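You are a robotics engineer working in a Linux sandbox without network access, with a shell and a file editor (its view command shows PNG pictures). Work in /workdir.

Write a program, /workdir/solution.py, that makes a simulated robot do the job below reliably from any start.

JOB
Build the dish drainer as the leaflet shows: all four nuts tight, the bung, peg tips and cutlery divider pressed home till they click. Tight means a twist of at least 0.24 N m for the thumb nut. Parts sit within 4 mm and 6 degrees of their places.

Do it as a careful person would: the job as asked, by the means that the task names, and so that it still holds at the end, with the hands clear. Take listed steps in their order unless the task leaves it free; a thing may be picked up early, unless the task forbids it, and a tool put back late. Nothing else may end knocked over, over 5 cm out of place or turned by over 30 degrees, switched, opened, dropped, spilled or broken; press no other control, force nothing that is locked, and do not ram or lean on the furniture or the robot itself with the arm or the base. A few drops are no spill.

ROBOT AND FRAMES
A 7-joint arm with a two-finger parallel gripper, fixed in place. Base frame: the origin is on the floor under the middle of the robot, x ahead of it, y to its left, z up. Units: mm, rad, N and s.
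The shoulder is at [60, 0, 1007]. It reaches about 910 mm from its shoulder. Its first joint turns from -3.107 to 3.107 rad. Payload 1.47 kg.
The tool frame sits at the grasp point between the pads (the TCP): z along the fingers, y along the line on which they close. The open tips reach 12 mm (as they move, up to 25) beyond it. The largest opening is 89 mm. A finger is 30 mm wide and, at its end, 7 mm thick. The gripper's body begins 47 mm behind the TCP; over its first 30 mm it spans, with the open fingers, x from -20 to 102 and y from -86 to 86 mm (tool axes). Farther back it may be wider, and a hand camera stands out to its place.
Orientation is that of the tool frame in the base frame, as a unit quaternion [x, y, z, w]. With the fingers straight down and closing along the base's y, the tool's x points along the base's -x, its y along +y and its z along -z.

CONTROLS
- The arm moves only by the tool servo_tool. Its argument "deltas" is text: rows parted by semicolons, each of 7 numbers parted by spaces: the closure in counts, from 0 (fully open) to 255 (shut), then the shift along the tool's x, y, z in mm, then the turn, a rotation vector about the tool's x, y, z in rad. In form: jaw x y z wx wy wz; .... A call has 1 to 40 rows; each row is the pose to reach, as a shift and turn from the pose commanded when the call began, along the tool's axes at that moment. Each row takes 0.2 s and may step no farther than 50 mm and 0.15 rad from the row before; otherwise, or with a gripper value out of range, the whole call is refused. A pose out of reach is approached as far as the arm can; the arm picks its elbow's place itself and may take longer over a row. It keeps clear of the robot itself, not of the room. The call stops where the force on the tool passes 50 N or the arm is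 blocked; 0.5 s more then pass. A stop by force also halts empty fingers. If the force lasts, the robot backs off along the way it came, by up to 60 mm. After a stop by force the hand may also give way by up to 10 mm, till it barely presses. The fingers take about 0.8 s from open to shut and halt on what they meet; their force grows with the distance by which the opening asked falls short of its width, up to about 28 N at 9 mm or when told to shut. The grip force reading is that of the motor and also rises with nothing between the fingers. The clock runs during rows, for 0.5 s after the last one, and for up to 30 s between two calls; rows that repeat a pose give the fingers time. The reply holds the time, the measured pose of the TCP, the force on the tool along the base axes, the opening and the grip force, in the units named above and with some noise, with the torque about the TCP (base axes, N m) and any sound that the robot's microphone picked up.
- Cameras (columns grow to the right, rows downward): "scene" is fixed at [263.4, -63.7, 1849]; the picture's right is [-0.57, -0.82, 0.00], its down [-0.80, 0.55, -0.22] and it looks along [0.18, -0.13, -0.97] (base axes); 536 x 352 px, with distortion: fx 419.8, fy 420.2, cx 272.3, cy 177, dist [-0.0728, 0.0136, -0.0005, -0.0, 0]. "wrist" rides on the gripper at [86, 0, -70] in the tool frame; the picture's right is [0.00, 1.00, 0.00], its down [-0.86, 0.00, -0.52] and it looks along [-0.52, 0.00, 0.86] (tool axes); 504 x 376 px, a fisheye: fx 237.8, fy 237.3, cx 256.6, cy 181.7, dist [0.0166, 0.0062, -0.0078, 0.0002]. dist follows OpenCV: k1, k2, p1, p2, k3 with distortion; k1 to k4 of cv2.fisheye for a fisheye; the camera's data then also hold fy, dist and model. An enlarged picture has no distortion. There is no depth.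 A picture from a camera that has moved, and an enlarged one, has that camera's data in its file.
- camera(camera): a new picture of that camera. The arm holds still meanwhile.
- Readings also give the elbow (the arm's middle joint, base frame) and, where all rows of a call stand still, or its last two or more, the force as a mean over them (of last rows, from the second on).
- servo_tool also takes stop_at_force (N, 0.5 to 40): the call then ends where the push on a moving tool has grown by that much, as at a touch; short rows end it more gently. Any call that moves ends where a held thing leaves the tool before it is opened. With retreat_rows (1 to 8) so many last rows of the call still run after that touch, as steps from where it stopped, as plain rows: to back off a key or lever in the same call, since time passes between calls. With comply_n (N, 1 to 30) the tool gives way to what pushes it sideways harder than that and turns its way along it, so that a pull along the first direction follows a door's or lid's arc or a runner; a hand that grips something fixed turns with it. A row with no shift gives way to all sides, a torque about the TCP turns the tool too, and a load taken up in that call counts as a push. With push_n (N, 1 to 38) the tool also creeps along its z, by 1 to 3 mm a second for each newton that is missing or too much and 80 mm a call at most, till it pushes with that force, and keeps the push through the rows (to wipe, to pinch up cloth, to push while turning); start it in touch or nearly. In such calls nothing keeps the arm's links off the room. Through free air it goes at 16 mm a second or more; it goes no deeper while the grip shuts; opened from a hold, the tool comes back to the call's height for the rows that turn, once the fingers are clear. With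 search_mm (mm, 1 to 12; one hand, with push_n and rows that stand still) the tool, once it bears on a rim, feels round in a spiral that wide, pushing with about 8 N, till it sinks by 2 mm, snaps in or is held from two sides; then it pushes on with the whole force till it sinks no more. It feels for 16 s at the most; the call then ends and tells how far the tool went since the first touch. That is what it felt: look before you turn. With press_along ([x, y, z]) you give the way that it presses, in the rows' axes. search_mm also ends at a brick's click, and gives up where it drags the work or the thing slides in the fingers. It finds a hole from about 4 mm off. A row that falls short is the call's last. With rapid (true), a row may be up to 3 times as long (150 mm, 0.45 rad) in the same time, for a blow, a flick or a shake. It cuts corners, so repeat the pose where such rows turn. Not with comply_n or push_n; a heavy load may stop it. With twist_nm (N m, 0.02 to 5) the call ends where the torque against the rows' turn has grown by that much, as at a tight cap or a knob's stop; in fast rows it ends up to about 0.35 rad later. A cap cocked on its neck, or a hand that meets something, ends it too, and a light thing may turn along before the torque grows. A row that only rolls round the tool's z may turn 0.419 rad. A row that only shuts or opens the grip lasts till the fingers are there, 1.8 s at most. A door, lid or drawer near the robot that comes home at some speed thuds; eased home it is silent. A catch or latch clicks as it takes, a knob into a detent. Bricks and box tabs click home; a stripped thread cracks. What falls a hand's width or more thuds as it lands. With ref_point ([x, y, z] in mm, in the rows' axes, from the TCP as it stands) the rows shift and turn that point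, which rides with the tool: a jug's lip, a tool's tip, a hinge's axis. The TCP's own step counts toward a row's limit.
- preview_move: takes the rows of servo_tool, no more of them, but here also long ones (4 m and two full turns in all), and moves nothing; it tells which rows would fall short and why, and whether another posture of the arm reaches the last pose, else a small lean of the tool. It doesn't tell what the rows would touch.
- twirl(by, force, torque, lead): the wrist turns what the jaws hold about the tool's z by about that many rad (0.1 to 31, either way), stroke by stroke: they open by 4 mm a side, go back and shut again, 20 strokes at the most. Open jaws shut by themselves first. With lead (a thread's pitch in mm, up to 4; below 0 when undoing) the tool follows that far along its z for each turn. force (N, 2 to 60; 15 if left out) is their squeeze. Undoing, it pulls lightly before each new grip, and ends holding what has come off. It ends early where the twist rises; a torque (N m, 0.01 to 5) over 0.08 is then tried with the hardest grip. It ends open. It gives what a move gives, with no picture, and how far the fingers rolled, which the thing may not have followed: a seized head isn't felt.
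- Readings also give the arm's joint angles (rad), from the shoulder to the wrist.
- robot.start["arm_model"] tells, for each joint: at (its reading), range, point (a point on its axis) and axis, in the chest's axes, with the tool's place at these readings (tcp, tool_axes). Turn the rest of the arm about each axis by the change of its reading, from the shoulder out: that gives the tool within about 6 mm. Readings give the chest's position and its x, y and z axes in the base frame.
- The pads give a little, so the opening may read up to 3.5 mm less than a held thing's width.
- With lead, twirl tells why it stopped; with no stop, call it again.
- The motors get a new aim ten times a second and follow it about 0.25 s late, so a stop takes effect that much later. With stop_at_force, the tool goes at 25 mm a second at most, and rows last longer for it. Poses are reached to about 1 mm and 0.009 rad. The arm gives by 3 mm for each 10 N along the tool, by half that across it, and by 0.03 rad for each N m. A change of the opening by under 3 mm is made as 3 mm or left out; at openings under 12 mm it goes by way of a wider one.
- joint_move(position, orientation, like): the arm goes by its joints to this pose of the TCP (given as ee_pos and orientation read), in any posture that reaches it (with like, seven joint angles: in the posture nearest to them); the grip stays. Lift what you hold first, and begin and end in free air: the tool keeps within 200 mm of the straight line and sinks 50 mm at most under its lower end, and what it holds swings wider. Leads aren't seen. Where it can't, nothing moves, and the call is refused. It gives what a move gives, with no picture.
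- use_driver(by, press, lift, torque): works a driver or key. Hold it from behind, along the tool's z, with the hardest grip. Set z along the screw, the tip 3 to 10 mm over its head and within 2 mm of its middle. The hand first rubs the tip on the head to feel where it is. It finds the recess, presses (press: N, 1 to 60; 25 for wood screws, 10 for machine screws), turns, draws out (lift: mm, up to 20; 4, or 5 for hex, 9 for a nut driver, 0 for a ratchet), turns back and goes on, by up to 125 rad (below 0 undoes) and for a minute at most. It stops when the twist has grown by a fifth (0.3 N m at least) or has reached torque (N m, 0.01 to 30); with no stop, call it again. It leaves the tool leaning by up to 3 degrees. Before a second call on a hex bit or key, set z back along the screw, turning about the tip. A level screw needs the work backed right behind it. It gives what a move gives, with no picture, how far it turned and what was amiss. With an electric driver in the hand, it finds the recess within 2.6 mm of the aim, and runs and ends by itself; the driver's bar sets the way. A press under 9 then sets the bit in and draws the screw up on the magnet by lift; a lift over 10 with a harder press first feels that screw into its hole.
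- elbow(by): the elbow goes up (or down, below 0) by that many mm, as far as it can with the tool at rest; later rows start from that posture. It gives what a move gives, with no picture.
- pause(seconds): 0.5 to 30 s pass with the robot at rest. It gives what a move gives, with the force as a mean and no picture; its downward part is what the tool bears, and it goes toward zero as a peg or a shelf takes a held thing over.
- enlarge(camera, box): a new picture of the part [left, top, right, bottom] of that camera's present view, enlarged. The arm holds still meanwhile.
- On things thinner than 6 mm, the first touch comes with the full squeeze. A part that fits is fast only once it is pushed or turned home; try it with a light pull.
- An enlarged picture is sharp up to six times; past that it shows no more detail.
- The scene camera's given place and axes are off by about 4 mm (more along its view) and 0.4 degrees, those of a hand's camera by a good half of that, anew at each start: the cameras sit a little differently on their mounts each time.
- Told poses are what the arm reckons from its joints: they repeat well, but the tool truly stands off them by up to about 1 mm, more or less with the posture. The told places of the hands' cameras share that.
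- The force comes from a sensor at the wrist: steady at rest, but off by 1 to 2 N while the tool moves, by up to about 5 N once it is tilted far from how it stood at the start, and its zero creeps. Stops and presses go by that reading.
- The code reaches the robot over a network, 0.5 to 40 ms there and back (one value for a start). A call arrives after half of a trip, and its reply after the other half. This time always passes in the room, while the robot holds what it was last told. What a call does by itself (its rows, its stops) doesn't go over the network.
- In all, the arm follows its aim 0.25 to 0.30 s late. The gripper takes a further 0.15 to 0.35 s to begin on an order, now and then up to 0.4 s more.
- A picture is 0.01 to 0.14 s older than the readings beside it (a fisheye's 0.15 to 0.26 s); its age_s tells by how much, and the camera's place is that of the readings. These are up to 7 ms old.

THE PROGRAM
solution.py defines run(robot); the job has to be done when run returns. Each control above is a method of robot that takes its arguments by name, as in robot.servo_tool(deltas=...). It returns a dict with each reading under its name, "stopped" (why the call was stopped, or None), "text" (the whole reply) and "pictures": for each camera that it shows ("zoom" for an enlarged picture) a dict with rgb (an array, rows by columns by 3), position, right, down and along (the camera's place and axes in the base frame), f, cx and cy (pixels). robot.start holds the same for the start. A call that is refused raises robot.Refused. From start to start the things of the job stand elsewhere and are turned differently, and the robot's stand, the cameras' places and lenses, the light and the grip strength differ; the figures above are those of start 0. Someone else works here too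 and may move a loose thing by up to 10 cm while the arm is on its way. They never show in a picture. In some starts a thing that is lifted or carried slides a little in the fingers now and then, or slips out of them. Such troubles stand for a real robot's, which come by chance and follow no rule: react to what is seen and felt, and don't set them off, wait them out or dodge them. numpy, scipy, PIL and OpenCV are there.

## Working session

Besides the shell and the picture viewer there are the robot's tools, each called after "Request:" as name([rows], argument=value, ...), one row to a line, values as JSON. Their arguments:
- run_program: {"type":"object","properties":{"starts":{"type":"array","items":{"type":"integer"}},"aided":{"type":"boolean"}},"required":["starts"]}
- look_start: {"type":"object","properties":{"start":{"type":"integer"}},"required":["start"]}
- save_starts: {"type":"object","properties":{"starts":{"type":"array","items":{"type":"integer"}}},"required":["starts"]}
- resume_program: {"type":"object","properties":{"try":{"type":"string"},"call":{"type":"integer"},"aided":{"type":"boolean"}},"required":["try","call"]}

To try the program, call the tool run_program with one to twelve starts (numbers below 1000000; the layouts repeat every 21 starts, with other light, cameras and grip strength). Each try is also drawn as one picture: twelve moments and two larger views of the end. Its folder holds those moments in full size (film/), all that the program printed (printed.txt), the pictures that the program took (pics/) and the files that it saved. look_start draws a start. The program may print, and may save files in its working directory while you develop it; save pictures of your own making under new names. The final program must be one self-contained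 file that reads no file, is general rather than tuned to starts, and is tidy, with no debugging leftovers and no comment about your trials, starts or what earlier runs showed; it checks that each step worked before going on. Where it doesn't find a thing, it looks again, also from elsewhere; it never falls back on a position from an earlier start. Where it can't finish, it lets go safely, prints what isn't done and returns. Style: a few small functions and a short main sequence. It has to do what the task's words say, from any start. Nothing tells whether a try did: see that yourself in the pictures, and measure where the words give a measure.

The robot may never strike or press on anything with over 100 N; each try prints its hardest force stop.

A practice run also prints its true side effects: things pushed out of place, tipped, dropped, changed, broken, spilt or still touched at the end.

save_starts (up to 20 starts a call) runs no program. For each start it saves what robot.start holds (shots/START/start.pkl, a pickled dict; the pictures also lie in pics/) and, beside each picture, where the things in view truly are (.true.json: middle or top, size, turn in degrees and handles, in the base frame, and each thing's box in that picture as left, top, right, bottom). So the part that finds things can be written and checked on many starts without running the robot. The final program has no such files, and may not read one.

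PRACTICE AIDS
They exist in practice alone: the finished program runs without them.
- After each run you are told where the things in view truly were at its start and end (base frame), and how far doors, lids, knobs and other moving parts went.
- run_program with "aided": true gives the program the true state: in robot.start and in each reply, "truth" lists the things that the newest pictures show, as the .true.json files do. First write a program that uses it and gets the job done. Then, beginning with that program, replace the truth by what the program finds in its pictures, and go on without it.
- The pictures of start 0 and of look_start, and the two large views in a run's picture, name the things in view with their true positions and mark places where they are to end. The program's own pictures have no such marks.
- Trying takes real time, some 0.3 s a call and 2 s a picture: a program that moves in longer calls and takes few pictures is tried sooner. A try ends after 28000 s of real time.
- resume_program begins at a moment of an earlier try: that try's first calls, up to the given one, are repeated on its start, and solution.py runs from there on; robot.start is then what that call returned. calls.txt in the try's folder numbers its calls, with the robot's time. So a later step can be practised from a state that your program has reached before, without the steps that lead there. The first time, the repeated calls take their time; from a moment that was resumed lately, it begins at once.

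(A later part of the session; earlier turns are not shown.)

Request:
run_program(starts=[75,76,77,78,79,80,81,82,83,94])

```text
start 75: the program ran to its end; ended at 1135 s after 745 calls; force stops 0; side effects: none; picture: runs/044_start75/film.png
truly, at the start (base frame, mm): dish drainer base middle [473.0, 411.0, 761.0], turned -53.0 degrees; bamboo rail middle [247.0, 495.0, 749.0], turned -143.0 degrees; bamboo rail middle [226.0, 629.0, 749.0], turned 56.0 degrees; plate hoop middle [597.0, 155.0, 795.0], turned -42.0 degrees; plate hoop middle [624.0, 131.0, 795.0], turned -42.0 degrees; plate hoop middle [650.0, 107.0, 795.0], turned -42.0 degrees; plate hoop middle [673.0, 86.0, 795.0], turned -42.0 degrees; plate hoop middle [703.0, 58.0, 795.0], turned -42.0 degrees; glass peg middle [671.0, 223.0, 801.0], turned -42.0 degrees; glass peg middle [716.0, 182.0, 801.0], turned -42.0 degrees; glass peg middle [760.0, 142.0, 801.0], turned -42.0 degrees; cutlery cup middle [20.0, 637.0, 790.0], turned 66.0 degrees; drain bung middle [503.0, 50.0, 753.0], turned -8.0 degrees; thumb nut middle [258.0, 363.0, 748.0], turned -63.0 degrees; thumb nut middle [470.0, 176.0, 748.0], turned 123.0 degrees; thumb nut middle [381.0, 229.0, 748.0], turned 155.0 degrees
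truly, at the end (base frame, mm): dish drainer base middle [473.0, 410.0, 761.0], turned -53.0 degrees; bamboo rail middle [482.0, 416.0, 762.0], turned -53.0 degrees; bamboo rail middle [410.0, 363.0, 762.0], turned 127.0 degrees; plate hoop middle [446.0, 390.0, 804.0], turned -53.0 degrees; plate hoop middle [426.0, 417.0, 804.0], turned -54.0 degrees; plate hoop middle [490.0, 333.0, 804.0], turned -53.0 degrees; plate hoop middle [468.0, 361.0, 804.0], turned -53.0 degrees; plate hoop middle [403.0, 447.0, 804.0], turned -53.0 degrees; glass peg middle [505.0, 491.0, 810.0], turned 22.0 degrees; glass peg middle [462.0, 549.0, 810.0], turned 22.0 degrees; glass peg middle [548.0, 433.0, 810.0], turned 22.0 degrees; cutlery cup middle [596.0, 369.0, 803.0], turned -47.0 degrees; drain bung middle [457.0, 375.0, 767.0], turned 73.0 degrees; thumb nut middle [410.0, 513.0, 779.0], turned -77.0 degrees; thumb nut middle [482.0, 267.0, 779.0], turned 106.0 degrees; thumb nut middle [554.0, 321.0, 779.0], turned 156.0 degrees
trying again: the hoop did not go in
trying again: the hoop did not go in

start 76: the program ran to its end; ended at 1179 s after 752 calls; force stops 0; side effects: none; picture: runs/044_start76/film.png
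truly, at the start (base frame, mm): dish drainer base middle [466.0, 335.0, 761.0], turned -45.0 degrees; bamboo rail middle [317.0, 470.0, 749.0], turned 47.0 degrees; bamboo rail middle [230.0, 529.0, 749.0], turned 35.0 degrees; plate hoop middle [615.0, 109.0, 795.0], turned -52.0 degrees; plate hoop middle [638.0, 81.0, 795.0], turned -52.0 degrees; plate hoop middle [660.0, 53.0, 795.0], turned -52.0 degrees; plate hoop middle [679.0, 28.0, 795.0], turned -52.0 degrees; plate hoop middle [705.0, -4.0, 795.0], turned -52.0 degrees; glass peg middle [700.0, 164.0, 801.0], turned -52.0 degrees; glass peg middle [737.0, 117.0, 801.0], turned -52.0 degrees; glass peg middle [774.0, 69.0, 801.0], turned -52.0 degrees; cutlery cup middle [190.0, 629.0, 790.0], turned -149.0 degrees; drain bung middle [363.0, 121.0, 753.0], turned -159.0 degrees; thumb nut middle [536.0, 126.0, 748.0], turned -54.0 degrees; thumb nut middle [313.0, 166.0, 748.0], turned -66.0 degrees; thumb nut middle [305.0, 232.0, 748.0], turned 73.0 degrees
truly, at the end (base frame, mm): dish drainer base middle [465.0, 334.0, 761.0], turned -44.0 degrees; bamboo rail middle [474.0, 343.0, 762.0], turned -44.0 degrees; bamboo rail middle [410.0, 279.0, 762.0], turned -45.0 degrees; plate hoop middle [442.0, 311.0, 804.0], turned -44.0 degrees; plate hoop middle [417.0, 336.0, 804.0], turned -44.0 degrees; plate hoop middle [494.0, 260.0, 804.0], turned -44.0 degrees; plate hoop middle [465.0, 288.0, 804.0], turned -45.0 degrees; plate hoop middle [391.0, 361.0, 804.0], turned -44.0 degrees; glass peg middle [434.0, 470.0, 810.0], turned 16.0 degrees; glass peg middle [485.0, 419.0, 810.0], turned -30.0 degrees; glass peg middle [536.0, 370.0, 810.0], turned -60.0 degrees; cutlery cup middle [593.0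, 312.0, 803.0], turned 136.0 degrees; drain bung middle [455.0, 298.0, 767.0], turned -143.0 degrees; thumb nut middle [497.0, 194.0, 779.0], turned -167.0 degrees; thumb nut middle [325.0, 362.0, 779.0], turned -57.0 degrees; thumb nut middle [388.0, 427.0, 779.0], turned 67.0 degrees

start 77: the program ran to its end; ended at 1105 s after 723 calls; force stops 1, the hardest at 50 N; side effects: none; picture: runs/044_start77/film.png
truly, at the start (base frame, mm): dish drainer base middle [457.0, 316.0, 761.0], turned -45.0 degrees; bamboo rail middle [262.0, 384.0, 749.0], turned -134.0 degrees; bamboo rail middle [60.0, 590.0, 749.0], turned 124.0 degrees; plate hoop middle [645.0, 91.0, 795.0], turned -53.0 degrees; plate hoop middle [667.0, 62.0, 795.0], turned -53.0 degrees; plate hoop middle [689.0, 34.0, 795.0], turned -53.0 degrees; plate hoop middle [708.0, 9.0, 795.0], turned -53.0 degrees; plate hoop middle [732.0, -23.0, 795.0], turned -53.0 degrees; glass peg middle [730.0, 144.0, 801.0], turned -53.0 degrees; glass peg middle [767.0, 96.0, 801.0], turned -53.0 degrees; glass peg middle [803.0, 49.0, 801.0], turned -53.0 degrees; cutlery cup middle [376.0, 622.0, 790.0], turned 32.0 degrees; drain bung middle [636.0, 198.0, 753.0], turned -74.0 degrees; thumb nut middle [315.0, 215.0, 748.0], turned -37.0 degrees; thumb nut middle [513.0, 76.0, 748.0], turned 132.0 degrees; thumb nut middle [430.0, 35.0, 748.0], turned 29.0 degrees
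truly, at the end (base frame, mm): dish drainer base middle [457.0, 315.0, 761.0], turned -45.0 degrees; bamboo rail middle [465.0, 324.0, 762.0], turned 135.0 degrees; bamboo rail middle [401.0, 260.0, 762.0], turned -45.0 degrees; plate hoop middle [433.0, 292.0, 804.0], turned -45.0 degrees; plate hoop middle [408.0, 317.0, 804.0], turned -45.0 degrees; plate hoop middle [483.0, 242.0, 804.0], turned -45.0 degrees; plate hoop middle [459.0, 266.0, 804.0], turned -45.0 degrees; plate hoop middle [383.0, 343.0, 804.0], turned -45.0 degrees; glass peg middle [426.0, 451.0, 810.0], turned 16.0 degrees; glass peg middle [476.0, 401.0, 810.0], turned 45.0 degrees; glass peg middle [528.0, 350.0, 810.0], turned -15.0 degrees; cutlery cup middle [586.0, 294.0, 803.0], turned -41.0 degrees; drain bung middle [446.0, 279.0, 767.0], turned -73.0 degrees; thumb nut middle [380.0, 408.0, 779.0], turned -46.0 degrees; thumb nut middle [487.0, 175.0, 779.0], turned 111.0 degrees; thumb nut middle [317.0, 345.0, 779.0], turned 68.0 degrees

start 78: the program ran to its end; ended at 1350 s after 838 calls; force stops 0; side effects: none; picture: runs/044_start78/film.png
truly, at the start (base frame, mm): dish drainer base middle [540.0, -102.0, 761.0], turned -83.0 degrees; bamboo rail middle [421.0, 99.0, 749.0], turned 0.0 degrees; bamboo rail middle [519.0, 157.0, 749.0], turned -6.0 degrees; plate hoop middle [502.0, -340.0, 795.0], turned -94.0 degrees; plate hoop middle [500.0, -376.0, 795.0], turned -94.0 degrees; plate hoop middle [498.0, -412.0, 795.0], turned -94.0 degrees; plate hoop middle [496.0, -444.0, 795.0], turned -94.0 degrees; plate hoop middle [493.0, -484.0, 795.0], turned -94.0 degrees; glass peg middle [601.0, -357.0, 801.0], turned -94.0 degrees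; glass peg middle [598.0, -416.0, 801.0], turned -94.0 degrees; glass peg middle [594.0, -476.0, 801.0], turned -94.0 degrees; cutlery cup middle [597.0, 325.0, 790.0], turned -132.0 degrees; drain bung middle [309.0, -414.0, 753.0], turned 22.0 degrees; thumb nut middle [361.0, 265.0, 748.0], turned -12.0 degrees; thumb nut middle [373.0, -93.0, 748.0], turned 160.0 degrees; thumb nut middle [345.0, -227.0, 748.0], turned 176.0 degrees
truly, at the end (base frame, mm): dish drainer base middle [539.0, -103.0, 761.0], turned -83.0 degrees; bamboo rail middle [461.0, -112.0, 762.0], turned -83.0 degrees; bamboo rail middle [550.0, -101.0, 762.0], turned -83.0 degrees; plate hoop middle [505.0, -107.0, 804.0], turned -83.0 degrees; plate hoop middle [501.0, -71.0, 804.0], turned -83.0 degrees; plate hoop middle [514.0, -178.0, 804.0], turned -83.0 degrees; plate hoop middle [510.0, -142.0, 804.0], turned -83.0 degrees; plate hoop middle [497.0, -35.0, 804.0], turned -83.0 degrees; glass peg middle [608.0, -48.0, 810.0], turned -98.0 degrees; glass peg middle [599.0, 23.0, 810.0], turned -21.0 degrees; glass peg middle [616.0, -120.0, 810.0], turned -83.0 degrees; cutlery cup middle [626.0, -200.0, 803.0], turned 142.0 degrees; drain bung middle [508.0, -125.0, 767.0], turned 74.0 degrees; thumb nut middle [475.0, -231.0, 779.0], turned -87.0 degrees; thumb nut middle [447.0, 7.0, 779.0], turned 174.0 degrees; thumb nut middle [565.0, -221.0, 779.0], turned -167.0 degrees
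trying again: the rail slipped out of the fingers
trying again: the arm did not get to its goal
trying again: the rail is not as it was
trying again: the rail does not go in as it is held
trying again: the nut is not as it was

start 79: the program ran to its end; ended at 1112 s after 725 calls; force stops 0; side effects: none; picture: runs/044_start79/film.png
truly, at the start (base frame, mm): dish drainer base middle [478.0, 366.0, 761.0], turned -45.0 degrees; bamboo rail middle [274.0, 502.0, 749.0], turned 50.0 degrees; bamboo rail middle [137.0, 707.0, 749.0], turned 144.0 degrees; plate hoop middle [597.0, 141.0, 795.0], turned -45.0 degrees; plate hoop middle [623.0, 115.0, 795.0], turned -45.0 degrees; plate hoop middle [648.0, 90.0, 795.0], turned -45.0 degrees; plate hoop middle [670.0, 67.0, 795.0], turned -45.0 degrees; plate hoop middle [699.0, 39.0, 795.0], turned -45.0 degrees; glass peg middle [675.0, 204.0, 801.0], turned -45.0 degrees; glass peg middle [717.0, 162.0, 801.0], turned -45.0 degrees; glass peg middle [759.0, 119.0, 801.0], turned -45.0 degrees; cutlery cup middle [380.0, 739.0, 790.0], turned 114.0 degrees; drain bung middle [575.0, 6.0, 753.0], turned -129.0 degrees; thumb nut middle [355.0, 216.0, 748.0], turned -168.0 degrees; thumb nut middle [233.0, 374.0, 748.0], turned -41.0 degrees; thumb nut middle [470.0, 142.0, 748.0], turned -169.0 degrees
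truly, at the end (base frame, mm): dish drainer base middle [477.0, 365.0, 761.0], turned -45.0 degrees; bamboo rail middle [486.0, 373.0, 762.0], turned -45.0 degrees; bamboo rail middle [421.0, 310.0, 762.0], turned -45.0 degrees; plate hoop middle [451.0, 344.0, 804.0], turned -45.0 degrees; plate hoop middle [428.0, 367.0, 804.0], turned -45.0 degrees; plate hoop middle [504.0, 291.0, 804.0], turned -45.0 degrees; plate hoop middle [481.0, 314.0, 804.0], turned -45.0 degrees; plate hoop middle [402.0, 393.0, 804.0], turned -45.0 degrees; glass peg middle [498.0, 449.0, 810.0], turned -16.0 degrees; glass peg middle [447.0, 501.0, 810.0], turned 30.0 degrees; glass peg middle [548.0, 399.0, 810.0], turned -15.0 degrees; cutlery cup middle [605.0, 342.0, 803.0], turned 129.0 degrees; drain bung middle [466.0, 329.0, 767.0], turned 52.0 degrees; thumb nut middle [570.0, 288.0, 779.0], turned -173.0 degrees; thumb nut middle [401.0, 458.0, 779.0], turned -64.0 degrees; thumb nut middle [337.0, 395.0, 779.0], turned -144.0 degrees
trying again: the rail did not go in
trying again: the hoop did not go in

start 80: the program ran to its end; ended at 1208 s after 773 calls; force stops 1, the hardest at 50 N; side effects: none; picture: runs/044_start80/film.png
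truly, at the start (base frame, mm): dish drainer base middle [454.0, -186.0, 761.0], turned -89.0 degrees; bamboo rail middle [422.0, 5.0, 749.0], turned 0.0 degrees; bamboo rail middle [381.0, 95.0, 749.0], turned 3.0 degrees; plate hoop middle [384.0, -495.0, 795.0], turned -88.0 degrees; plate hoop middle [385.0, -531.0, 795.0], turned -88.0 degrees; plate hoop middle [387.0, -567.0, 795.0], turned -88.0 degrees; plate hoop middle [388.0, -598.0, 795.0], turned -88.0 degrees; plate hoop middle [390.0, -639.0, 795.0], turned -88.0 degrees; glass peg middle [484.0, -500.0, 801.0], turned -88.0 degrees; glass peg middle [487.0, -560.0, 801.0], turned -88.0 degrees; glass peg middle [489.0, -620.0, 801.0], turned -88.0 degrees; cutlery cup middle [537.0, 180.0, 790.0], turned -70.0 degrees; drain bung middle [237.0, -687.0, 753.0], turned -8.0 degrees; thumb nut middle [250.0, -97.0, 748.0], turned -95.0 degrees; thumb nut middle [247.0, -256.0, 748.0], turned 44.0 degrees; thumb nut middle [262.0, -149.0, 748.0], turned 78.0 degrees
truly, at the end (base frame, mm): dish drainer base middle [454.0, -185.0, 761.0], turned -89.0 degrees; bamboo rail middle [466.0, -185.0, 762.0], turned -89.0 degrees; bamboo rail middle [376.0, -187.0, 762.0], turned -89.0 degrees; plate hoop middle [420.0, -150.0, 804.0], turned -89.0 degrees; plate hoop middle [419.0, -116.0, 804.0], turned -88.0 degrees; plate hoop middle [422.0, -222.0, 804.0], turned -89.0 degrees; plate hoop middle [421.0, -186.0, 804.0], turned -89.0 degrees; plate hoop middle [423.0, -258.0, 804.0], turned 91.0 degrees; glass peg middle [526.0, -66.0, 810.0], turned -44.0 degrees; glass peg middle [528.0, -138.0, 810.0], turned -74.0 degrees; glass peg middle [529.0, -210.0, 810.0], turned -89.0 degrees; cutlery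 cup middle [531.0, -288.0, 803.0], turned -144.0 degrees; drain bung middle [421.0, -204.0, 767.0], turned 37.0 degrees; thumb nut middle [373.0, -67.0, 779.0], turned -85.0 degrees; thumb nut middle [378.0, -307.0, 779.0], turned 21.0 degrees; thumb nut middle [463.0, -65.0, 779.0], turned 105.0 degrees
trying again: the nut is not as it was

start 81: the program ran to its end; ended at 1135 s after 765 calls; force stops 0; side effects: none; picture: runs/044_start81/film.png
truly, at the start (base frame, mm): dish drainer base middle [546.0, 94.0, 761.0], turned 91.0 degrees; bamboo rail middle [496.0, 296.0, 749.0], turned 6.0 degrees; bamboo rail middle [698.0, 394.0, 749.0], turned -6.0 degrees; plate hoop middle [608.0, -175.0, 795.0], turned -106.0 degrees; plate hoop middle [598.0, -210.0, 795.0], turned -106.0 degrees; plate hoop middle [588.0, -245.0, 795.0], turned -106.0 degrees; plate hoop middle [580.0, -275.0, 795.0], turned -106.0 degrees; plate hoop middle [569.0, -314.0, 795.0], turned -106.0 degrees; glass peg middle [701.0, -211.0, 801.0], turned -106.0 degrees; glass peg middle [685.0, -269.0, 801.0], turned -106.0 degrees; glass peg middle [669.0, -327.0, 801.0], turned -106.0 degrees; cutlery cup middle [347.0, 547.0, 790.0], turned -93.0 degrees; drain bung middle [321.0, -297.0, 753.0], turned -147.0 degrees; thumb nut middle [385.0, 179.0, 748.0], turned -125.0 degrees; thumb nut middle [507.0, 395.0, 748.0], turned 133.0 degrees; thumb nut middle [345.0, 28.0, 748.0], turned -95.0 degrees
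truly, at the end (base frame, mm): dish drainer base middle [545.0, 93.0, 761.0], turned 91.0 degrees; bamboo rail middle [533.0, 93.0, 762.0], turned 92.0 degrees; bamboo rail middle [623.0, 96.0, 762.0], turned 91.0 degrees; plate hoop middle [578.0, 92.0, 804.0], turned -88.0 degrees; plate hoop middle [580.0, 58.0, 804.0], turned -89.0 degrees; plate hoop middle [577.0, 168.0, 804.0], turned -88.0 degrees; plate hoop middle [578.0, 130.0, 804.0], turned -89.0 degrees; plate hoop middle [580.0, 22.0, 804.0], turned -88.0 degrees; glass peg middle [469.0, 117.0, 810.0], turned -44.0 degrees; glass peg middle [473.0, -27.0, 810.0], turned -29.0 degrees; glass peg middle [471.0, 45.0, 810.0], turned -29.0 degrees; cutlery cup middle [468.0, 197.0, 803.0], turned -106.0 degrees; drain bung middle [578.0, 112.0, 767.0], turned -85.0 degrees; thumb nut middle [626.0, -25.0, 779.0], turned -144.0 degrees; thumb nut middle [530.0, 213.0, 779.0], turned 112.0 degrees; thumb nut middle [536.0, -27.0, 779.0], turned -100.0 degrees
trying again: the rail did not go in
trying again: the rail did not go in
trying again: the rail did not go in
trying again: the rail did not go in

start 82: the program ran to its end; ended at 1076 s after 712 calls; force stops 0; side effects: none; picture: runs/044_start82/film.png
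truly, at the start (base frame, mm): dish drainer base middle [487.0, -31.0, 761.0], turned -90.0 degrees; bamboo rail middle [557.0, 182.0, 749.0], turned -4.0 degrees; bamboo rail middle [532.0, 277.0, 749.0], turned -11.0 degrees; plate hoop middle [609.0, -333.0, 795.0], turned -114.0 degrees; plate hoop middle [594.0, -366.0, 795.0], turned -114.0 degrees; plate hoop middle [579.0, -399.0, 795.0], turned -114.0 degrees; plate hoop middle [566.0, -427.0, 795.0], turned -114.0 degrees; plate hoop middle [549.0, -464.0, 795.0], turned -114.0 degrees; glass peg middle [696.0, -383.0, 801.0], turned -114.0 degrees; glass peg middle [671.0, -438.0, 801.0], turned -114.0 degrees; glass peg middle [646.0, -493.0, 801.0], turned -114.0 degrees; cutlery cup middle [488.0, 383.0, 790.0], turned 124.0 degrees; drain bung middle [666.0, -195.0, 753.0], turned -156.0 degrees; thumb nut middle [677.0, 82.0, 748.0], turned -5.0 degrees; thumb nut middle [307.0, -109.0, 748.0], turned -10.0 degrees; thumb nut middle [424.0, -275.0, 748.0], turned 109.0 degrees
truly, at the end (base frame, mm): dish drainer base middle [486.0, -32.0, 761.0], turned -90.0 degrees; bamboo rail middle [498.0, -32.0, 762.0], turned 90.0 degrees; bamboo rail middle [408.0, -32.0, 762.0], turned -90.0 degrees; plate hoop middle [453.0, -32.0, 804.0], turned -90.0 degrees; plate hoop middle [453.0, 4.0, 804.0], turned -91.0 degrees; plate hoop middle [453.0, -102.0, 804.0], turned -90.0 degrees; plate hoop middle [453.0, -71.0, 804.0], turned -90.0 degrees; plate hoop middle [453.0, 40.0, 804.0], turned -91.0 degrees; glass peg middle [561.0, 86.0, 810.0], turned -60.0 degrees; glass peg middle [560.0, 14.0, 810.0], turned -61.0 degrees; glass peg middle [561.0, -58.0, 810.0], turned -75.0 degrees; cutlery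 cup middle [559.0, -138.0, 803.0], turned 34.0 degrees; drain bung middle [453.0, -50.0, 767.0], turned -126.0 degrees; thumb nut middle [498.0, 88.0, 779.0], turned -147.0 degrees; thumb nut middle [408.0, 88.0, 779.0], turned 1.0 degrees; thumb nut middle [498.0, -152.0, 779.0], turned 118.0 degrees
trying again: the nut is not as it was

start 83: the program ran to its end; ended at 1116 s after 724 calls; force stops 0; side effects: none; picture: runs/044_start83/film.png
truly, at the start (base frame, mm): dish drainer base middle [473.0, -45.0, 761.0], turned -90.0 degrees; bamboo rail middle [488.0, 161.0, 749.0], turned 1.0 degrees; bamboo rail middle [505.0, 266.0, 749.0], turned -1.0 degrees; plate hoop middle [456.0, -329.0, 795.0], turned -91.0 degrees; plate hoop middle [455.0, -365.0, 795.0], turned -91.0 degrees; plate hoop middle [455.0, -401.0, 795.0], turned -91.0 degrees; plate hoop middle [454.0, -432.0, 795.0], turned -91.0 degrees; plate hoop middle [453.0, -472.0, 795.0], turned -91.0 degrees; glass peg middle [556.0, -340.0, 801.0], turned -91.0 degrees; glass peg middle [555.0, -400.0, 801.0], turned -91.0 degrees; glass peg middle [553.0, -460.0, 801.0], turned -91.0 degrees; cutlery cup middle [471.0, 346.0, 790.0], turned 164.0 degrees; drain bung middle [309.0, -94.0, 753.0], turned 101.0 degrees; thumb nut middle [306.0, -18.0, 748.0], turned -97.0 degrees; thumb nut middle [320.0, -244.0, 748.0], turned 147.0 degrees; thumb nut middle [434.0, -246.0, 748.0], turned 33.0 degrees
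truly, at the end (base frame, mm): dish drainer base middle [473.0, -45.0, 761.0], turned -90.0 degrees; bamboo rail middle [485.0, -45.0, 762.0], turned -90.0 degrees; bamboo rail middle [395.0, -45.0, 762.0], turned 90.0 degrees; plate hoop middle [441.0, -45.0, 804.0], turned -90.0 degrees; plate hoop middle [441.0, -9.0, 804.0], turned -90.0 degrees; plate hoop middle [440.0, -117.0, 804.0], turned -90.0 degrees; plate hoop middle [441.0, -79.0, 804.0], turned -90.0 degrees; plate hoop middle [441.0, 27.0, 804.0], turned -90.0 degrees; glass peg middle [547.0, 73.0, 810.0], turned -16.0 degrees; glass peg middle [547.0, 0.0, 810.0], turned -76.0 degrees; glass peg middle [547.0, -72.0, 810.0], turned -91.0 degrees; cutlery cup middle [547.0, -151.0, 803.0], turned 58.0 degrees; drain bung middle [440.0, -63.0, 767.0], turned 105.0 degrees; thumb nut middle [485.0, 75.0, 779.0], turned -96.0 degrees; thumb nut middle [395.0, 75.0, 779.0], turned -129.0 degrees; thumb nut middle [395.0, -165.0, 779.0], turned -94.0 degrees
trying again: the bung is not as it was

start 94: the program ran to its end; ended at 1091 s after 715 calls; force stops 0; side effects: none; picture: runs/044_start94/film.png
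truly, at the start (base frame, mm): dish drainer base middle [463.0, -190.0, 761.0], turned -87.0 degrees; bamboo rail middle [481.0, 3.0, 749.0], turned -1.0 degrees; bamboo rail middle [477.0, 107.0, 749.0], turned -6.0 degrees; plate hoop middle [393.0, -461.0, 795.0], turned -87.0 degrees; plate hoop middle [394.0, -497.0, 795.0], turned -87.0 degrees; plate hoop middle [396.0, -533.0, 795.0], turned -87.0 degrees; plate hoop middle [398.0, -564.0, 795.0], turned -87.0 degrees; plate hoop middle [400.0, -605.0, 795.0], turned -87.0 degrees; glass peg middle [493.0, -466.0, 801.0], turned -87.0 degrees; glass peg middle [496.0, -526.0, 801.0], turned -87.0 degrees; glass peg middle [499.0, -585.0, 801.0], turned -87.0 degrees; cutlery cup middle [423.0, 203.0, 790.0], turned -143.0 degrees; drain bung middle [397.0, -665.0, 753.0], turned -26.0 degrees; thumb nut middle [281.0, -165.0, 748.0], turned -163.0 degrees; thumb nut middle [300.0, -386.0, 748.0], turned -49.0 degrees; thumb nut middle [280.0, -60.0, 748.0], turned 33.0 degrees
truly, at the end (base frame, mm): dish drainer base middle [462.0, -191.0, 761.0], turned -87.0 degrees; bamboo rail middle [474.0, -190.0, 762.0], turned -87.0 degrees; bamboo rail middle [385.0, -195.0, 762.0], turned -87.0 degrees; plate hoop middle [428.0, -158.0, 804.0], turned -87.0 degrees; plate hoop middle [426.0, -123.0, 804.0], turned -87.0 degrees; plate hoop middle [430.0, -194.0, 804.0], turned -87.0 degrees; plate hoop middle [434.0, -264.0, 804.0], turned -87.0 degrees; plate hoop middle [431.0, -228.0, 804.0], turned -87.0 degrees; glass peg middle [535.0, -141.0, 810.0], turned -87.0 degrees; glass peg middle [530.0, -69.0, 810.0], turned -42.0 degrees; glass peg middle [538.0, -212.0, 810.0], turned -72.0 degrees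; cutlery cup middle [543.0, -293.0, 803.0], turned 145.0 degrees; drain bung middle [430.0, -210.0, 767.0], turned 37.0 degrees; thumb nut middle [391.0, -315.0, 779.0], turned 177.0 degrees; thumb nut middle [481.0, -310.0, 779.0], turned -50.0 degrees; thumb nut middle [378.0, -75.0, 779.0], turned 30.0 degrees
trying again: the bung is out of reach or hemmed in
```

```bash
cd /workdir; ls runs | tail -12; for d in runs/044_start*; do echo "== $d snaps $(grep -c 'heard: snap' $d/out.txt)"; grep TWIST $d/out.txt | cut -c1-100; cat $d/printed.txt | tail -5 | cut -c1-160; done
```

```text
042_start74
043_start73
044_start75
044_start76
044_start77
044_start78
044_start79
044_start80
044_start81
044_start82
044_start83
044_start94
== runs/044_start75 snaps 5
[172 264]    TWIST 0.35
[232 354]    TWIST 0.37
[293 439]    TWIST 0.35
[359 529]    TWIST 0.40
trying again: the hoop did not go in
trying again: the hoop did not go in
== runs/044_start76 snaps 5
[220 337]    TWIST 0.39
[275 427]    TWIST 0.34
[342 520]    TWIST 0.37
[403 611]    TWIST 0.36
== runs/044_start77 snaps 5
[172 263]    TWIST 0.43
[233 352]    TWIST 0.34
[295 441]    TWIST 0.39
[355 526]    TWIST 0.35
== runs/044_start78 snaps 5
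[286 471]    TWIST 0.34
[351 566]    TWIST 0.37
[422 670]    TWIST 0.39
[479 758]    TWIST 0.34
trying again: the rail slipped out of the fingers
trying again: the arm did not get to its goal
trying again: the rail is not as it was
trying again: the rail does not go in as it is held
trying again: the nut is not as it was
== runs/044_start79 snaps 5
[173 277]    TWIST 0.38
[237 372]    TWIST 0.36
[293 455]    TWIST 0.34
[351 539]    TWIST 0.35
trying again: the rail did not go in
trying again: the hoop did not go in
== runs/044_start80 snaps 5
[212 330]    TWIST 0.36
[278 431]    TWIST 0.35
[338 516]    TWIST 0.34
[419 628]    TWIST 0.41
trying again: the nut is not as it was
== runs/044_start81 snaps 5
[233 335]    TWIST 0.35
[294 427]    TWIST 0.38
[353 516]    TWIST 0.34
[409 598]    TWIST 0.34
trying again: the rail did not go in
trying again: the rail did not go in
trying again: the rail did not go in
trying again: the rail did not go in
== runs/044_start82 snaps 5
[166 259]    TWIST 0.36
[228 347]    TWIST 0.35
[300 448]    TWIST 0.38
[360 533]    TWIST 0.42
trying again: the nut is not as it was
== runs/044_start83 snaps 5
[183 277]    TWIST 0.36
[249 371]    TWIST 0.36
[315 465]    TWIST 0.35
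[372 552]    TWIST 0.37
trying again: the bung is not as it was
== runs/044_start94 snaps 5
[172 261]    TWIST 0.37
[232 351]    TWIST 0.36
[293 436]    TWIST 0.36
[355 521]    TWIST 0.36
trying again: the bung is out of reach or hemmed in
```

```bash
cd /workdir; wc -l src/*.py; diff -r src /tmp/src_044 && echo same; cat src/a*.py | head -150
```

```text
  251 src/a_geom.py
  190 src/b_view.py
  143 src/c_kit.py
  104 src/d_spot.py
  244 src/e_arm.py
  493 src/f_bench.py
  285 src/g_pick.py
  302 src/h_place.py
 2012 total
same
"""Builds the dish drainer: bung, rails, nuts, hoops, pegs, peg tips, cup and divider."""
import copy
import functools
import itertools
import re
from dataclasses import dataclass

import cv2
import numpy as np
from numpy.linalg import inv
from scipy.ndimage import maximum_filter1d
from scipy.optimize import least_squares
from scipy.spatial import cKDTree
from scipy.spatial.transform import Rotation

# ---------------------------------------------------------------- poses (4 x 4, mm and rad)

UP = np.array([0.0, 0.0, 1.0])
SAME = np.eye(4)


def first(entry):
    return entry[0]


def unit(v):
    return v / (np.linalg.norm(v, axis=-1, keepdims=True) + 1e-12)


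def wrap(angle, period=2 * np.pi):
    return (angle + period / 2) % period - period / 2


def frame(axes, origin):
    pose = np.eye(4)
    pose[:3, :3], pose[:3, 3] = axes, origin
    return pose


def shift(x=0.0, y=0.0, z=0.0):
    return frame(np.eye(3), (x, y, z))


def turn(x=0.0, y=0.0, z=0.0):
    return frame(Rotation.from_rotvec([x, y, z]).as_matrix(), 0)


def onto(a, b):
    """The least turn that brings one direction onto another."""
    return turn(*unit(np.cross(a, b)) * np.arccos(np.clip(unit(a) @ unit(b), -1, 1)))


def from_twist(twist):
    return frame(Rotation.from_rotvec(twist[3:]).as_matrix(), twist[:3])


def to_twist(pose):
    return np.r_[pose[:3, 3], Rotation.from_matrix(pose[:3, :3]).as_rotvec()]


def apply(pose, points):
    return np.asarray(points, float) @ pose[:3, :3].T + pose[:3, 3]


def heading(pose):
    return np.arctan2(pose[1, 0], pose[0, 0])


def lean(pose):
    return np.arccos(np.clip(pose[2, 2], -1, 1))


def apart(a, b):
    """Level distance between two poses."""
    return np.linalg.norm(a[:2, 3] - b[:2, 3])


def differ(a, b, distance, angle):
    twist = np.abs(to_twist(inv(a) @ b))
    return twist[:3].max() > distance or twist[3:].max() > angle


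def upright(pose, height):
    """The pose stood up straight about its point at this height."""
    return shift(*apply(pose, (0, 0, height))) @ turn(z=heading(pose)) @ shift(z=-height)


def along(corners, step):
    """Evenly spaced points on a polyline, with their directions."""
    corners = np.asarray(corners, float)
    run = np.r_[0, np.cumsum(np.linalg.norm(np.diff(corners, axis=0), axis=1))]
    count = max(2, int(run[-1] / step))
    at = (np.arange(count) + 0.5) * run[-1] / count
    piece = np.clip(np.searchsorted(run, at) - 1, 0, len(corners) - 2)
    way = unit(corners[piece + 1] - corners[piece])
    return corners[piece] + way * (at - run[piece])[:, None], way


def circle(radius, z, step, centre=(0, 0)):
    angle = np.linspace(0, 2 * np.pi, max(12, int(2 * np.pi * radius / step)), endpoint=False)
    c, s = np.cos(angle), np.sin(angle)
    return np.c_[centre[0] + radius * c, centre[1] + radius * s, 0 * c + z], np.c_[-s, c, 0 * c]


def joined(curves):
    return tuple(np.concatenate(part) for part in zip(*curves))


# ---------------------------------------------------------------- solids and their outlines

class Solid:
    """A body that lies within the box from low to high."""

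    def hides(self, eye, points):
        """Which points it hides from the eye."""
        ray = unit(eye - points) + 1e-9
        a, b = (self.low - points) / ray, (self.high - points) / ray
        enter = np.maximum(np.minimum(a, b).max(1), 0.6)
        leave = np.minimum(np.maximum(a, b).min(1), np.linalg.norm(eye - points, axis=1))
        hidden = enter < leave
        if hidden.any():
            stages = enter[hidden, None] + (leave - enter)[hidden, None] * np.linspace(0, 1, 48) ** 1.5
            hidden[hidden] = self.inside(points[hidden, None] + ray[hidden, None] * stages[..., None]).any(1)
        return hidden


class Turned(Solid):
    """A solid of revolution about z, from an anticlockwise outline of (radius, z) corners."""

    def __init__(self, *profile):
        self.profile = np.array(profile, float)
        side = unit(np.roll(self.profile, -1, axis=0) - self.profile)
        self.normals = np.c_[side[:, 1], -side[:, 0]]
        radius, top = self.profile.max(0)
        self.low, self.high = np.array([-radius, -radius, self.profile[:, 1].min()]), np.array([radius, radius, top])
        cells = np.round((self.profile - [0, self.low[2] - 1]) * 10).astype(np.int32)
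        section = cv2.fillPoly(np.zeros(cells.max(0)[::-1] + 10, np.uint8), [cells], 1)
        self.section = cv2.erode(section, np.ones((5, 5), np.uint8)) > 0

    def inside(self, p):
        rows, cols = self.section.shape
        row = np.clip((p[..., 2] - self.low[2] + 1) * 10 + 0.5, 0, rows - 1).astype(int)
        col = np.clip(np.hypot(p[..., 0], p[..., 1]) * 10 + 0.5, 0, cols - 1).astype(int)
        return self.section[row, col]

    def cloud(self):
        rings = np.r_[self.profile, along(self.profile, 10)[0]]
        return np.vstack([circle(r, z, 6)[0] for r, z in rings])

    def outline(self, eye, step):
```

```bash
cd /workdir; cat src/e_arm.py
```

```text
# ---------------------------------------------------------------- the arm

SHOULDER = np.array([60.0, 0.0, 1007.0])
WIDEST = 88.8
PALM = [Block((-38, -65, -130), (38, 65, -62)), Block((0, -42, -62), (38, 42, -49))]
CAMERA = Block((20, -18, -250), (108, 18, -60))
PITCHES = (0, 0.15, 0.3, 0.45, 0.6, 0.75, 0.9, 1.05, -0.15, -0.3, -0.45, -0.55)
YAWS = np.arange(24) * np.pi / 12


class Trouble(Exception):
    """A step did not work."""


def tips_beyond(width):
    """How far the fingertips lie beyond the TCP at an opening."""
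    return np.interp(width, [0, 14, 26, 61, 89], [24.5, 25, 25, 21, 12])


def hand_blocks(width):
    """The fingers, knuckles and palm in the tool frame."""
    tip, inner = tips_beyond(width), width / 2
    parts = [(15, 7, tip - 50, tip), (10, 14, tip - 50, tip - 8), (20, 42, -85, tip - 46)]
    return [Block((-x, side * inner, low), (x, side * (inner + thick), high))
            for side in (1, -1) for x, thick, low, high in parts] + PALM


def downward(yaw, pitch=0.0, roll=0.0):
    """Fingers down, the camera's side toward yaw; a pitch leans the fingers toward that side."""
    return turn(z=yaw) @ turn(x=np.pi) @ turn(y=pitch) @ turn(x=roll)


def bearing(point):
    return np.arctan2(point[1] - SHOULDER[1], point[0] - SHOULDER[0])


def to_polar(tool):
    """A tool pose as bearing, radius, height, the wrist's turn, and its lean."""
    azimuth, yaw = bearing(tool[:3, 3]), heading(tool)
    return np.r_[azimuth, apart(tool, shift(*SHOULDER)), tool[2, 3], wrap(azimuth - yaw),
                 to_twist(inv(downward(yaw)) @ tool)[3:]]


def from_polar(polar):
    azimuth, radius, z, wrist = polar[:4]
    place = shift(SHOULDER[0] + radius * np.cos(azimuth), SHOULDER[1] + radius * np.sin(azimuth), z)
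    return place @ downward(azimuth - wrist) @ turn(*polar[4:])


def wrist_of(tool):
    """The arm's last two bends for a pose: behind the hand, and at the end of the forearm."""
    flange, axis = apply(tool, (0, 0, -247)), tool[:3, 2]
    inward = SHOULDER - flange
    return flange, flange + 76 * unit(inward - axis * (inward @ axis))


def forearm(tool):
    """Points on the middle line of the wrist and the forearm, which are about 55 mm thick round it."""
    flange, wrist = wrist_of(tool)
    return np.r_[[apply(tool, (0, 0, -170)), flange],
                 wrist + np.outer((0, 70, 140, 210), unit(SHOULDER + 200 * UP - wrist))]


def stretch(tool):
    """The distance from shoulder to wrist that a pose needs; the arm has 140 to 650 mm."""
    return np.linalg.norm(wrist_of(tool)[1] - SHOULDER)


def recline(tool):
    """How far the upper arm leans back for a pose; beyond 0.75 rad the arm meets the robot's body."""
    wrist, needed = wrist_of(tool)[1] - SHOULDER, stretch(tool)
    corner = np.arccos(np.clip((298 ** 2 + needed ** 2 - 351 ** 2) / (2 * 298 * needed), -1, 1))
    return np.arcsin(wrist[2] / needed) + corner - 1.394


def within_reach(tool, limit=625):
    """The pose, moved toward or away from the robot as far as it takes to be reached."""
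    polar = to_polar(tool)
    while recline(from_polar(polar)) > 0.68 or stretch(from_polar(polar)) < 153:
        polar[1] += 5
    while stretch(from_polar(polar)) > limit and polar[1] > 300:
        polar[1] -= 5
    return from_polar(polar)


def polar_change(start, goal, wrist):
    """Where a move begins, and its change, which keeps the wrist off its stop."""
    begin = to_polar(start)
    begin[3] = wrist + wrap(begin[3] - wrist)
    return begin, to_polar(goal) - begin


def arc(start, goal, wrist, pace=42.0):
    """Poses from start to goal that swing round the robot."""
    begin, change = polar_change(start, goal, wrist)
    length = np.linalg.norm([change[0] * (begin[1] + max(change[1], 0)), change[1], change[2]])
    angle = np.linalg.norm(np.r_[change[0] - change[3], change[4:]])
    count = int(np.ceil(max(length / pace, angle / 0.125, 0.01)))
    return [within_reach(from_polar(begin + change * share), 640) for share in np.arange(1, count + 1) / count]


def route(start, corners, goal, wrist, pace):
    """Poses from start to goal that pass over some corners."""
    begin, change = polar_change(start, goal, wrist)
    path = np.array([start[:3, 3], *corners, goal[:3, 3]])[:, :2]
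    run = np.r_[0, np.cumsum(np.linalg.norm(np.diff(path, axis=0), axis=1) + 0.01)]
    poses = []
    for share in np.linspace(0, 1, 2 + int((run[-1] + 100 * np.linalg.norm(change[3:])) / pace)):
        place = shift(*(np.interp(share * run[-1], run, column) for column in path.T))
        poses.append(from_polar(np.r_[bearing(place[:3, 3]), apart(place, shift(*SHOULDER)),
                                      (begin + change * share)[2:]]))
    return poses


def straight(start, goal, pace):
    """Poses that lead straight from start to goal, by pace mm at most."""
    twist = to_twist(inv(start) @ goal)
    count = int(np.ceil(max(np.linalg.norm(twist[:3]) / pace, np.linalg.norm(twist[3:]) / 0.12, 0.01)))
    return [start @ from_twist(twist * (i + 1) / count) for i in range(count)]


def plumb(height, goal):
    """Poses from a height straight down or up to a goal, as nearly in line with it as the arm reaches."""
    drop = height - goal[2, 3]
    return [within_reach(shift(z=z) @ goal, 640) for z in np.linspace(drop, 0, 2 + int(abs(drop) / 28))[1:-1]] + [goal]


class Arm:
    """The robot, with its latest readings and the place of its hand camera."""

    def __init__(self, robot):
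        self.robot, self.now, self.jaw, self.still = robot, robot.start, 0, True
        self.lens = robot.start["pictures"]["wrist"]
        self.told_mount = self.mount = inv(self.tool) @ told_pose(self.lens)
        self.sounds = []
        self.aim = self.tool  # the pose last commanded, which the tool only reaches to about 1 mm

    @property
    def tool(self):
        return frame(Rotation.from_quat(self.now["orientation"]).as_matrix(), self.now["ee_pos"])

    @property
    def width(self):
        return self.now["grip_width"]

    @property
    def fingertips(self):
        return self.tool @ shift(z=tips_beyond(self.width))

    @property
    def joints(self):
        return self.now["joint angles"]

    def call(self, name, **arguments):
        try:
            self.now = getattr(self.robot, name)(**arguments)
        except self.robot.Refused as reason:
            raise Trouble(f"{name} was refused: {reason}") from reason
        self.still = name == "pause"
        self.sounds += re.findall(r"heard: (\w+)", self.now["text"])
        astray = name != "servo_tool" and differ(self.aim, self.tool, 2, 0.015)
        if self.halted or astray or "push_n" in arguments:
            self.aim = self.tool
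        elif self.still:
            self.aim = self.aim @ from_twist(0.3 * to_twist(inv(self.aim) @ self.tool))
        return self.now

    @property
    def halted(self):
        return bool(self.now["stopped"]) or "out of reach" in self.now["text"]

    def rest(self):
        if not self.still:
            self.call("pause", seconds=0.5)

    def aim_jaw(self, width):
        self.jaw = int(np.clip(round((WIDEST - width) / 0.349), 0, 255)) if width else 255

    def rows(self, twists, **options):
        """Runs rows from the pose last commanded; False if the arm stopped or fell short."""
        deltas = ";".join(f"{self.jaw} " + " ".join(f"{value:.4f}" for value in twist) for twist in twists)
        self.aim = self.aim @ from_twist(twists[-1])
        self.call("servo_tool", deltas=deltas, **options)
        return not self.halted

    def follow(self, poses, **options):
        return all(self.rows([to_twist(inv(self.aim) @ pose) for pose in poses[i:i + 40]], **options)
                   for i in range(0, len(poses), 40))

    def move(self, goal, pace=40.0, **options):
        return self.follow(straight(self.aim, goal, pace), **options)

    def settle(self, goal):
        """Goes to a pose and takes out what is left, in the steps of 1 mm and half a degree that the arm makes."""
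        self.move(goal)
        off = np.round(goal[:2, 3] - self.tool[:2, 3])
        spin = np.radians(0.5 * np.round(np.degrees(wrap(heading(goal) - heading(self.tool))) / 0.5))
        if (off.any() or spin) and not self.halted:
            self.move(frame((turn(z=spin) @ goal)[:3, :3], goal[:3, 3] + np.r_[off, 0]))

    def lift(self, height, pace=40.0, **options):
        return self.move(shift(z=height) @ self.aim, pace, **options)

    def roll(self, angle, pace=0.41, lead=0.0, **options):
        """Turns the hand about its own axis, following a thread of this lead."""
        count = max(1, int(np.ceil(abs(angle) / pace)))
        twist = np.array([0, 0, lead * angle / (2 * np.pi), 0, 0, angle])
        return self.rows([twist * (i + 1) / count for i in range(count)], **options)

    def swing(self, goal, posture):
        """Goes to a pose by the joints, in about this posture; False if the arm finds no way."""
        try:
            self.call("joint_move", position=goal[:3, 3].tolist(), like=posture,
                      orientation=Rotation.from_matrix(goal[:3, :3]).as_quat().tolist())
        except Trouble:
            return False
        return True

    def grip(self, width):
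        self.aim_jaw(width)
        self.rows([np.zeros(6)])

    def view(self, picture):
        tool = self.tool
        error = tool @ self.mount @ inv(tool @ self.told_mount)
        pose = frame(error[:3, :3] @ told_pose(picture)[:3, :3], (tool @ self.mount)[:3, 3])
        return View(picture, pose, [(block, tool) for block in hand_blocks(self.width)])

    def look(self):
        self.rest()
        return self.view(self.robot.camera(camera="wrist")["pictures"]["wrist"])

    def zoom(self, points, margin=8.0):
        """An enlarged picture of some points and of margin mm round them."""
        self.rest()
        whole = View(self.lens, self.tool @ self.mount)
        pixels = np.clip(whole.project(points), 0, whole.size)
        low, high = pixels.min(0), pixels.max(0)
        side = int(np.clip((high - low).max() + 2 * margin * whole.scale(points.mean(0)), 84, 300))
        corner = np.clip((low + high - side) / 2, 0, whole.size - side).astype(int)
        box = [int(value) for value in np.r_[corner, corner + side]]
        return self.view(self.robot.enlarge(camera="wrist", box=box)["pictures"]["zoom"])
```

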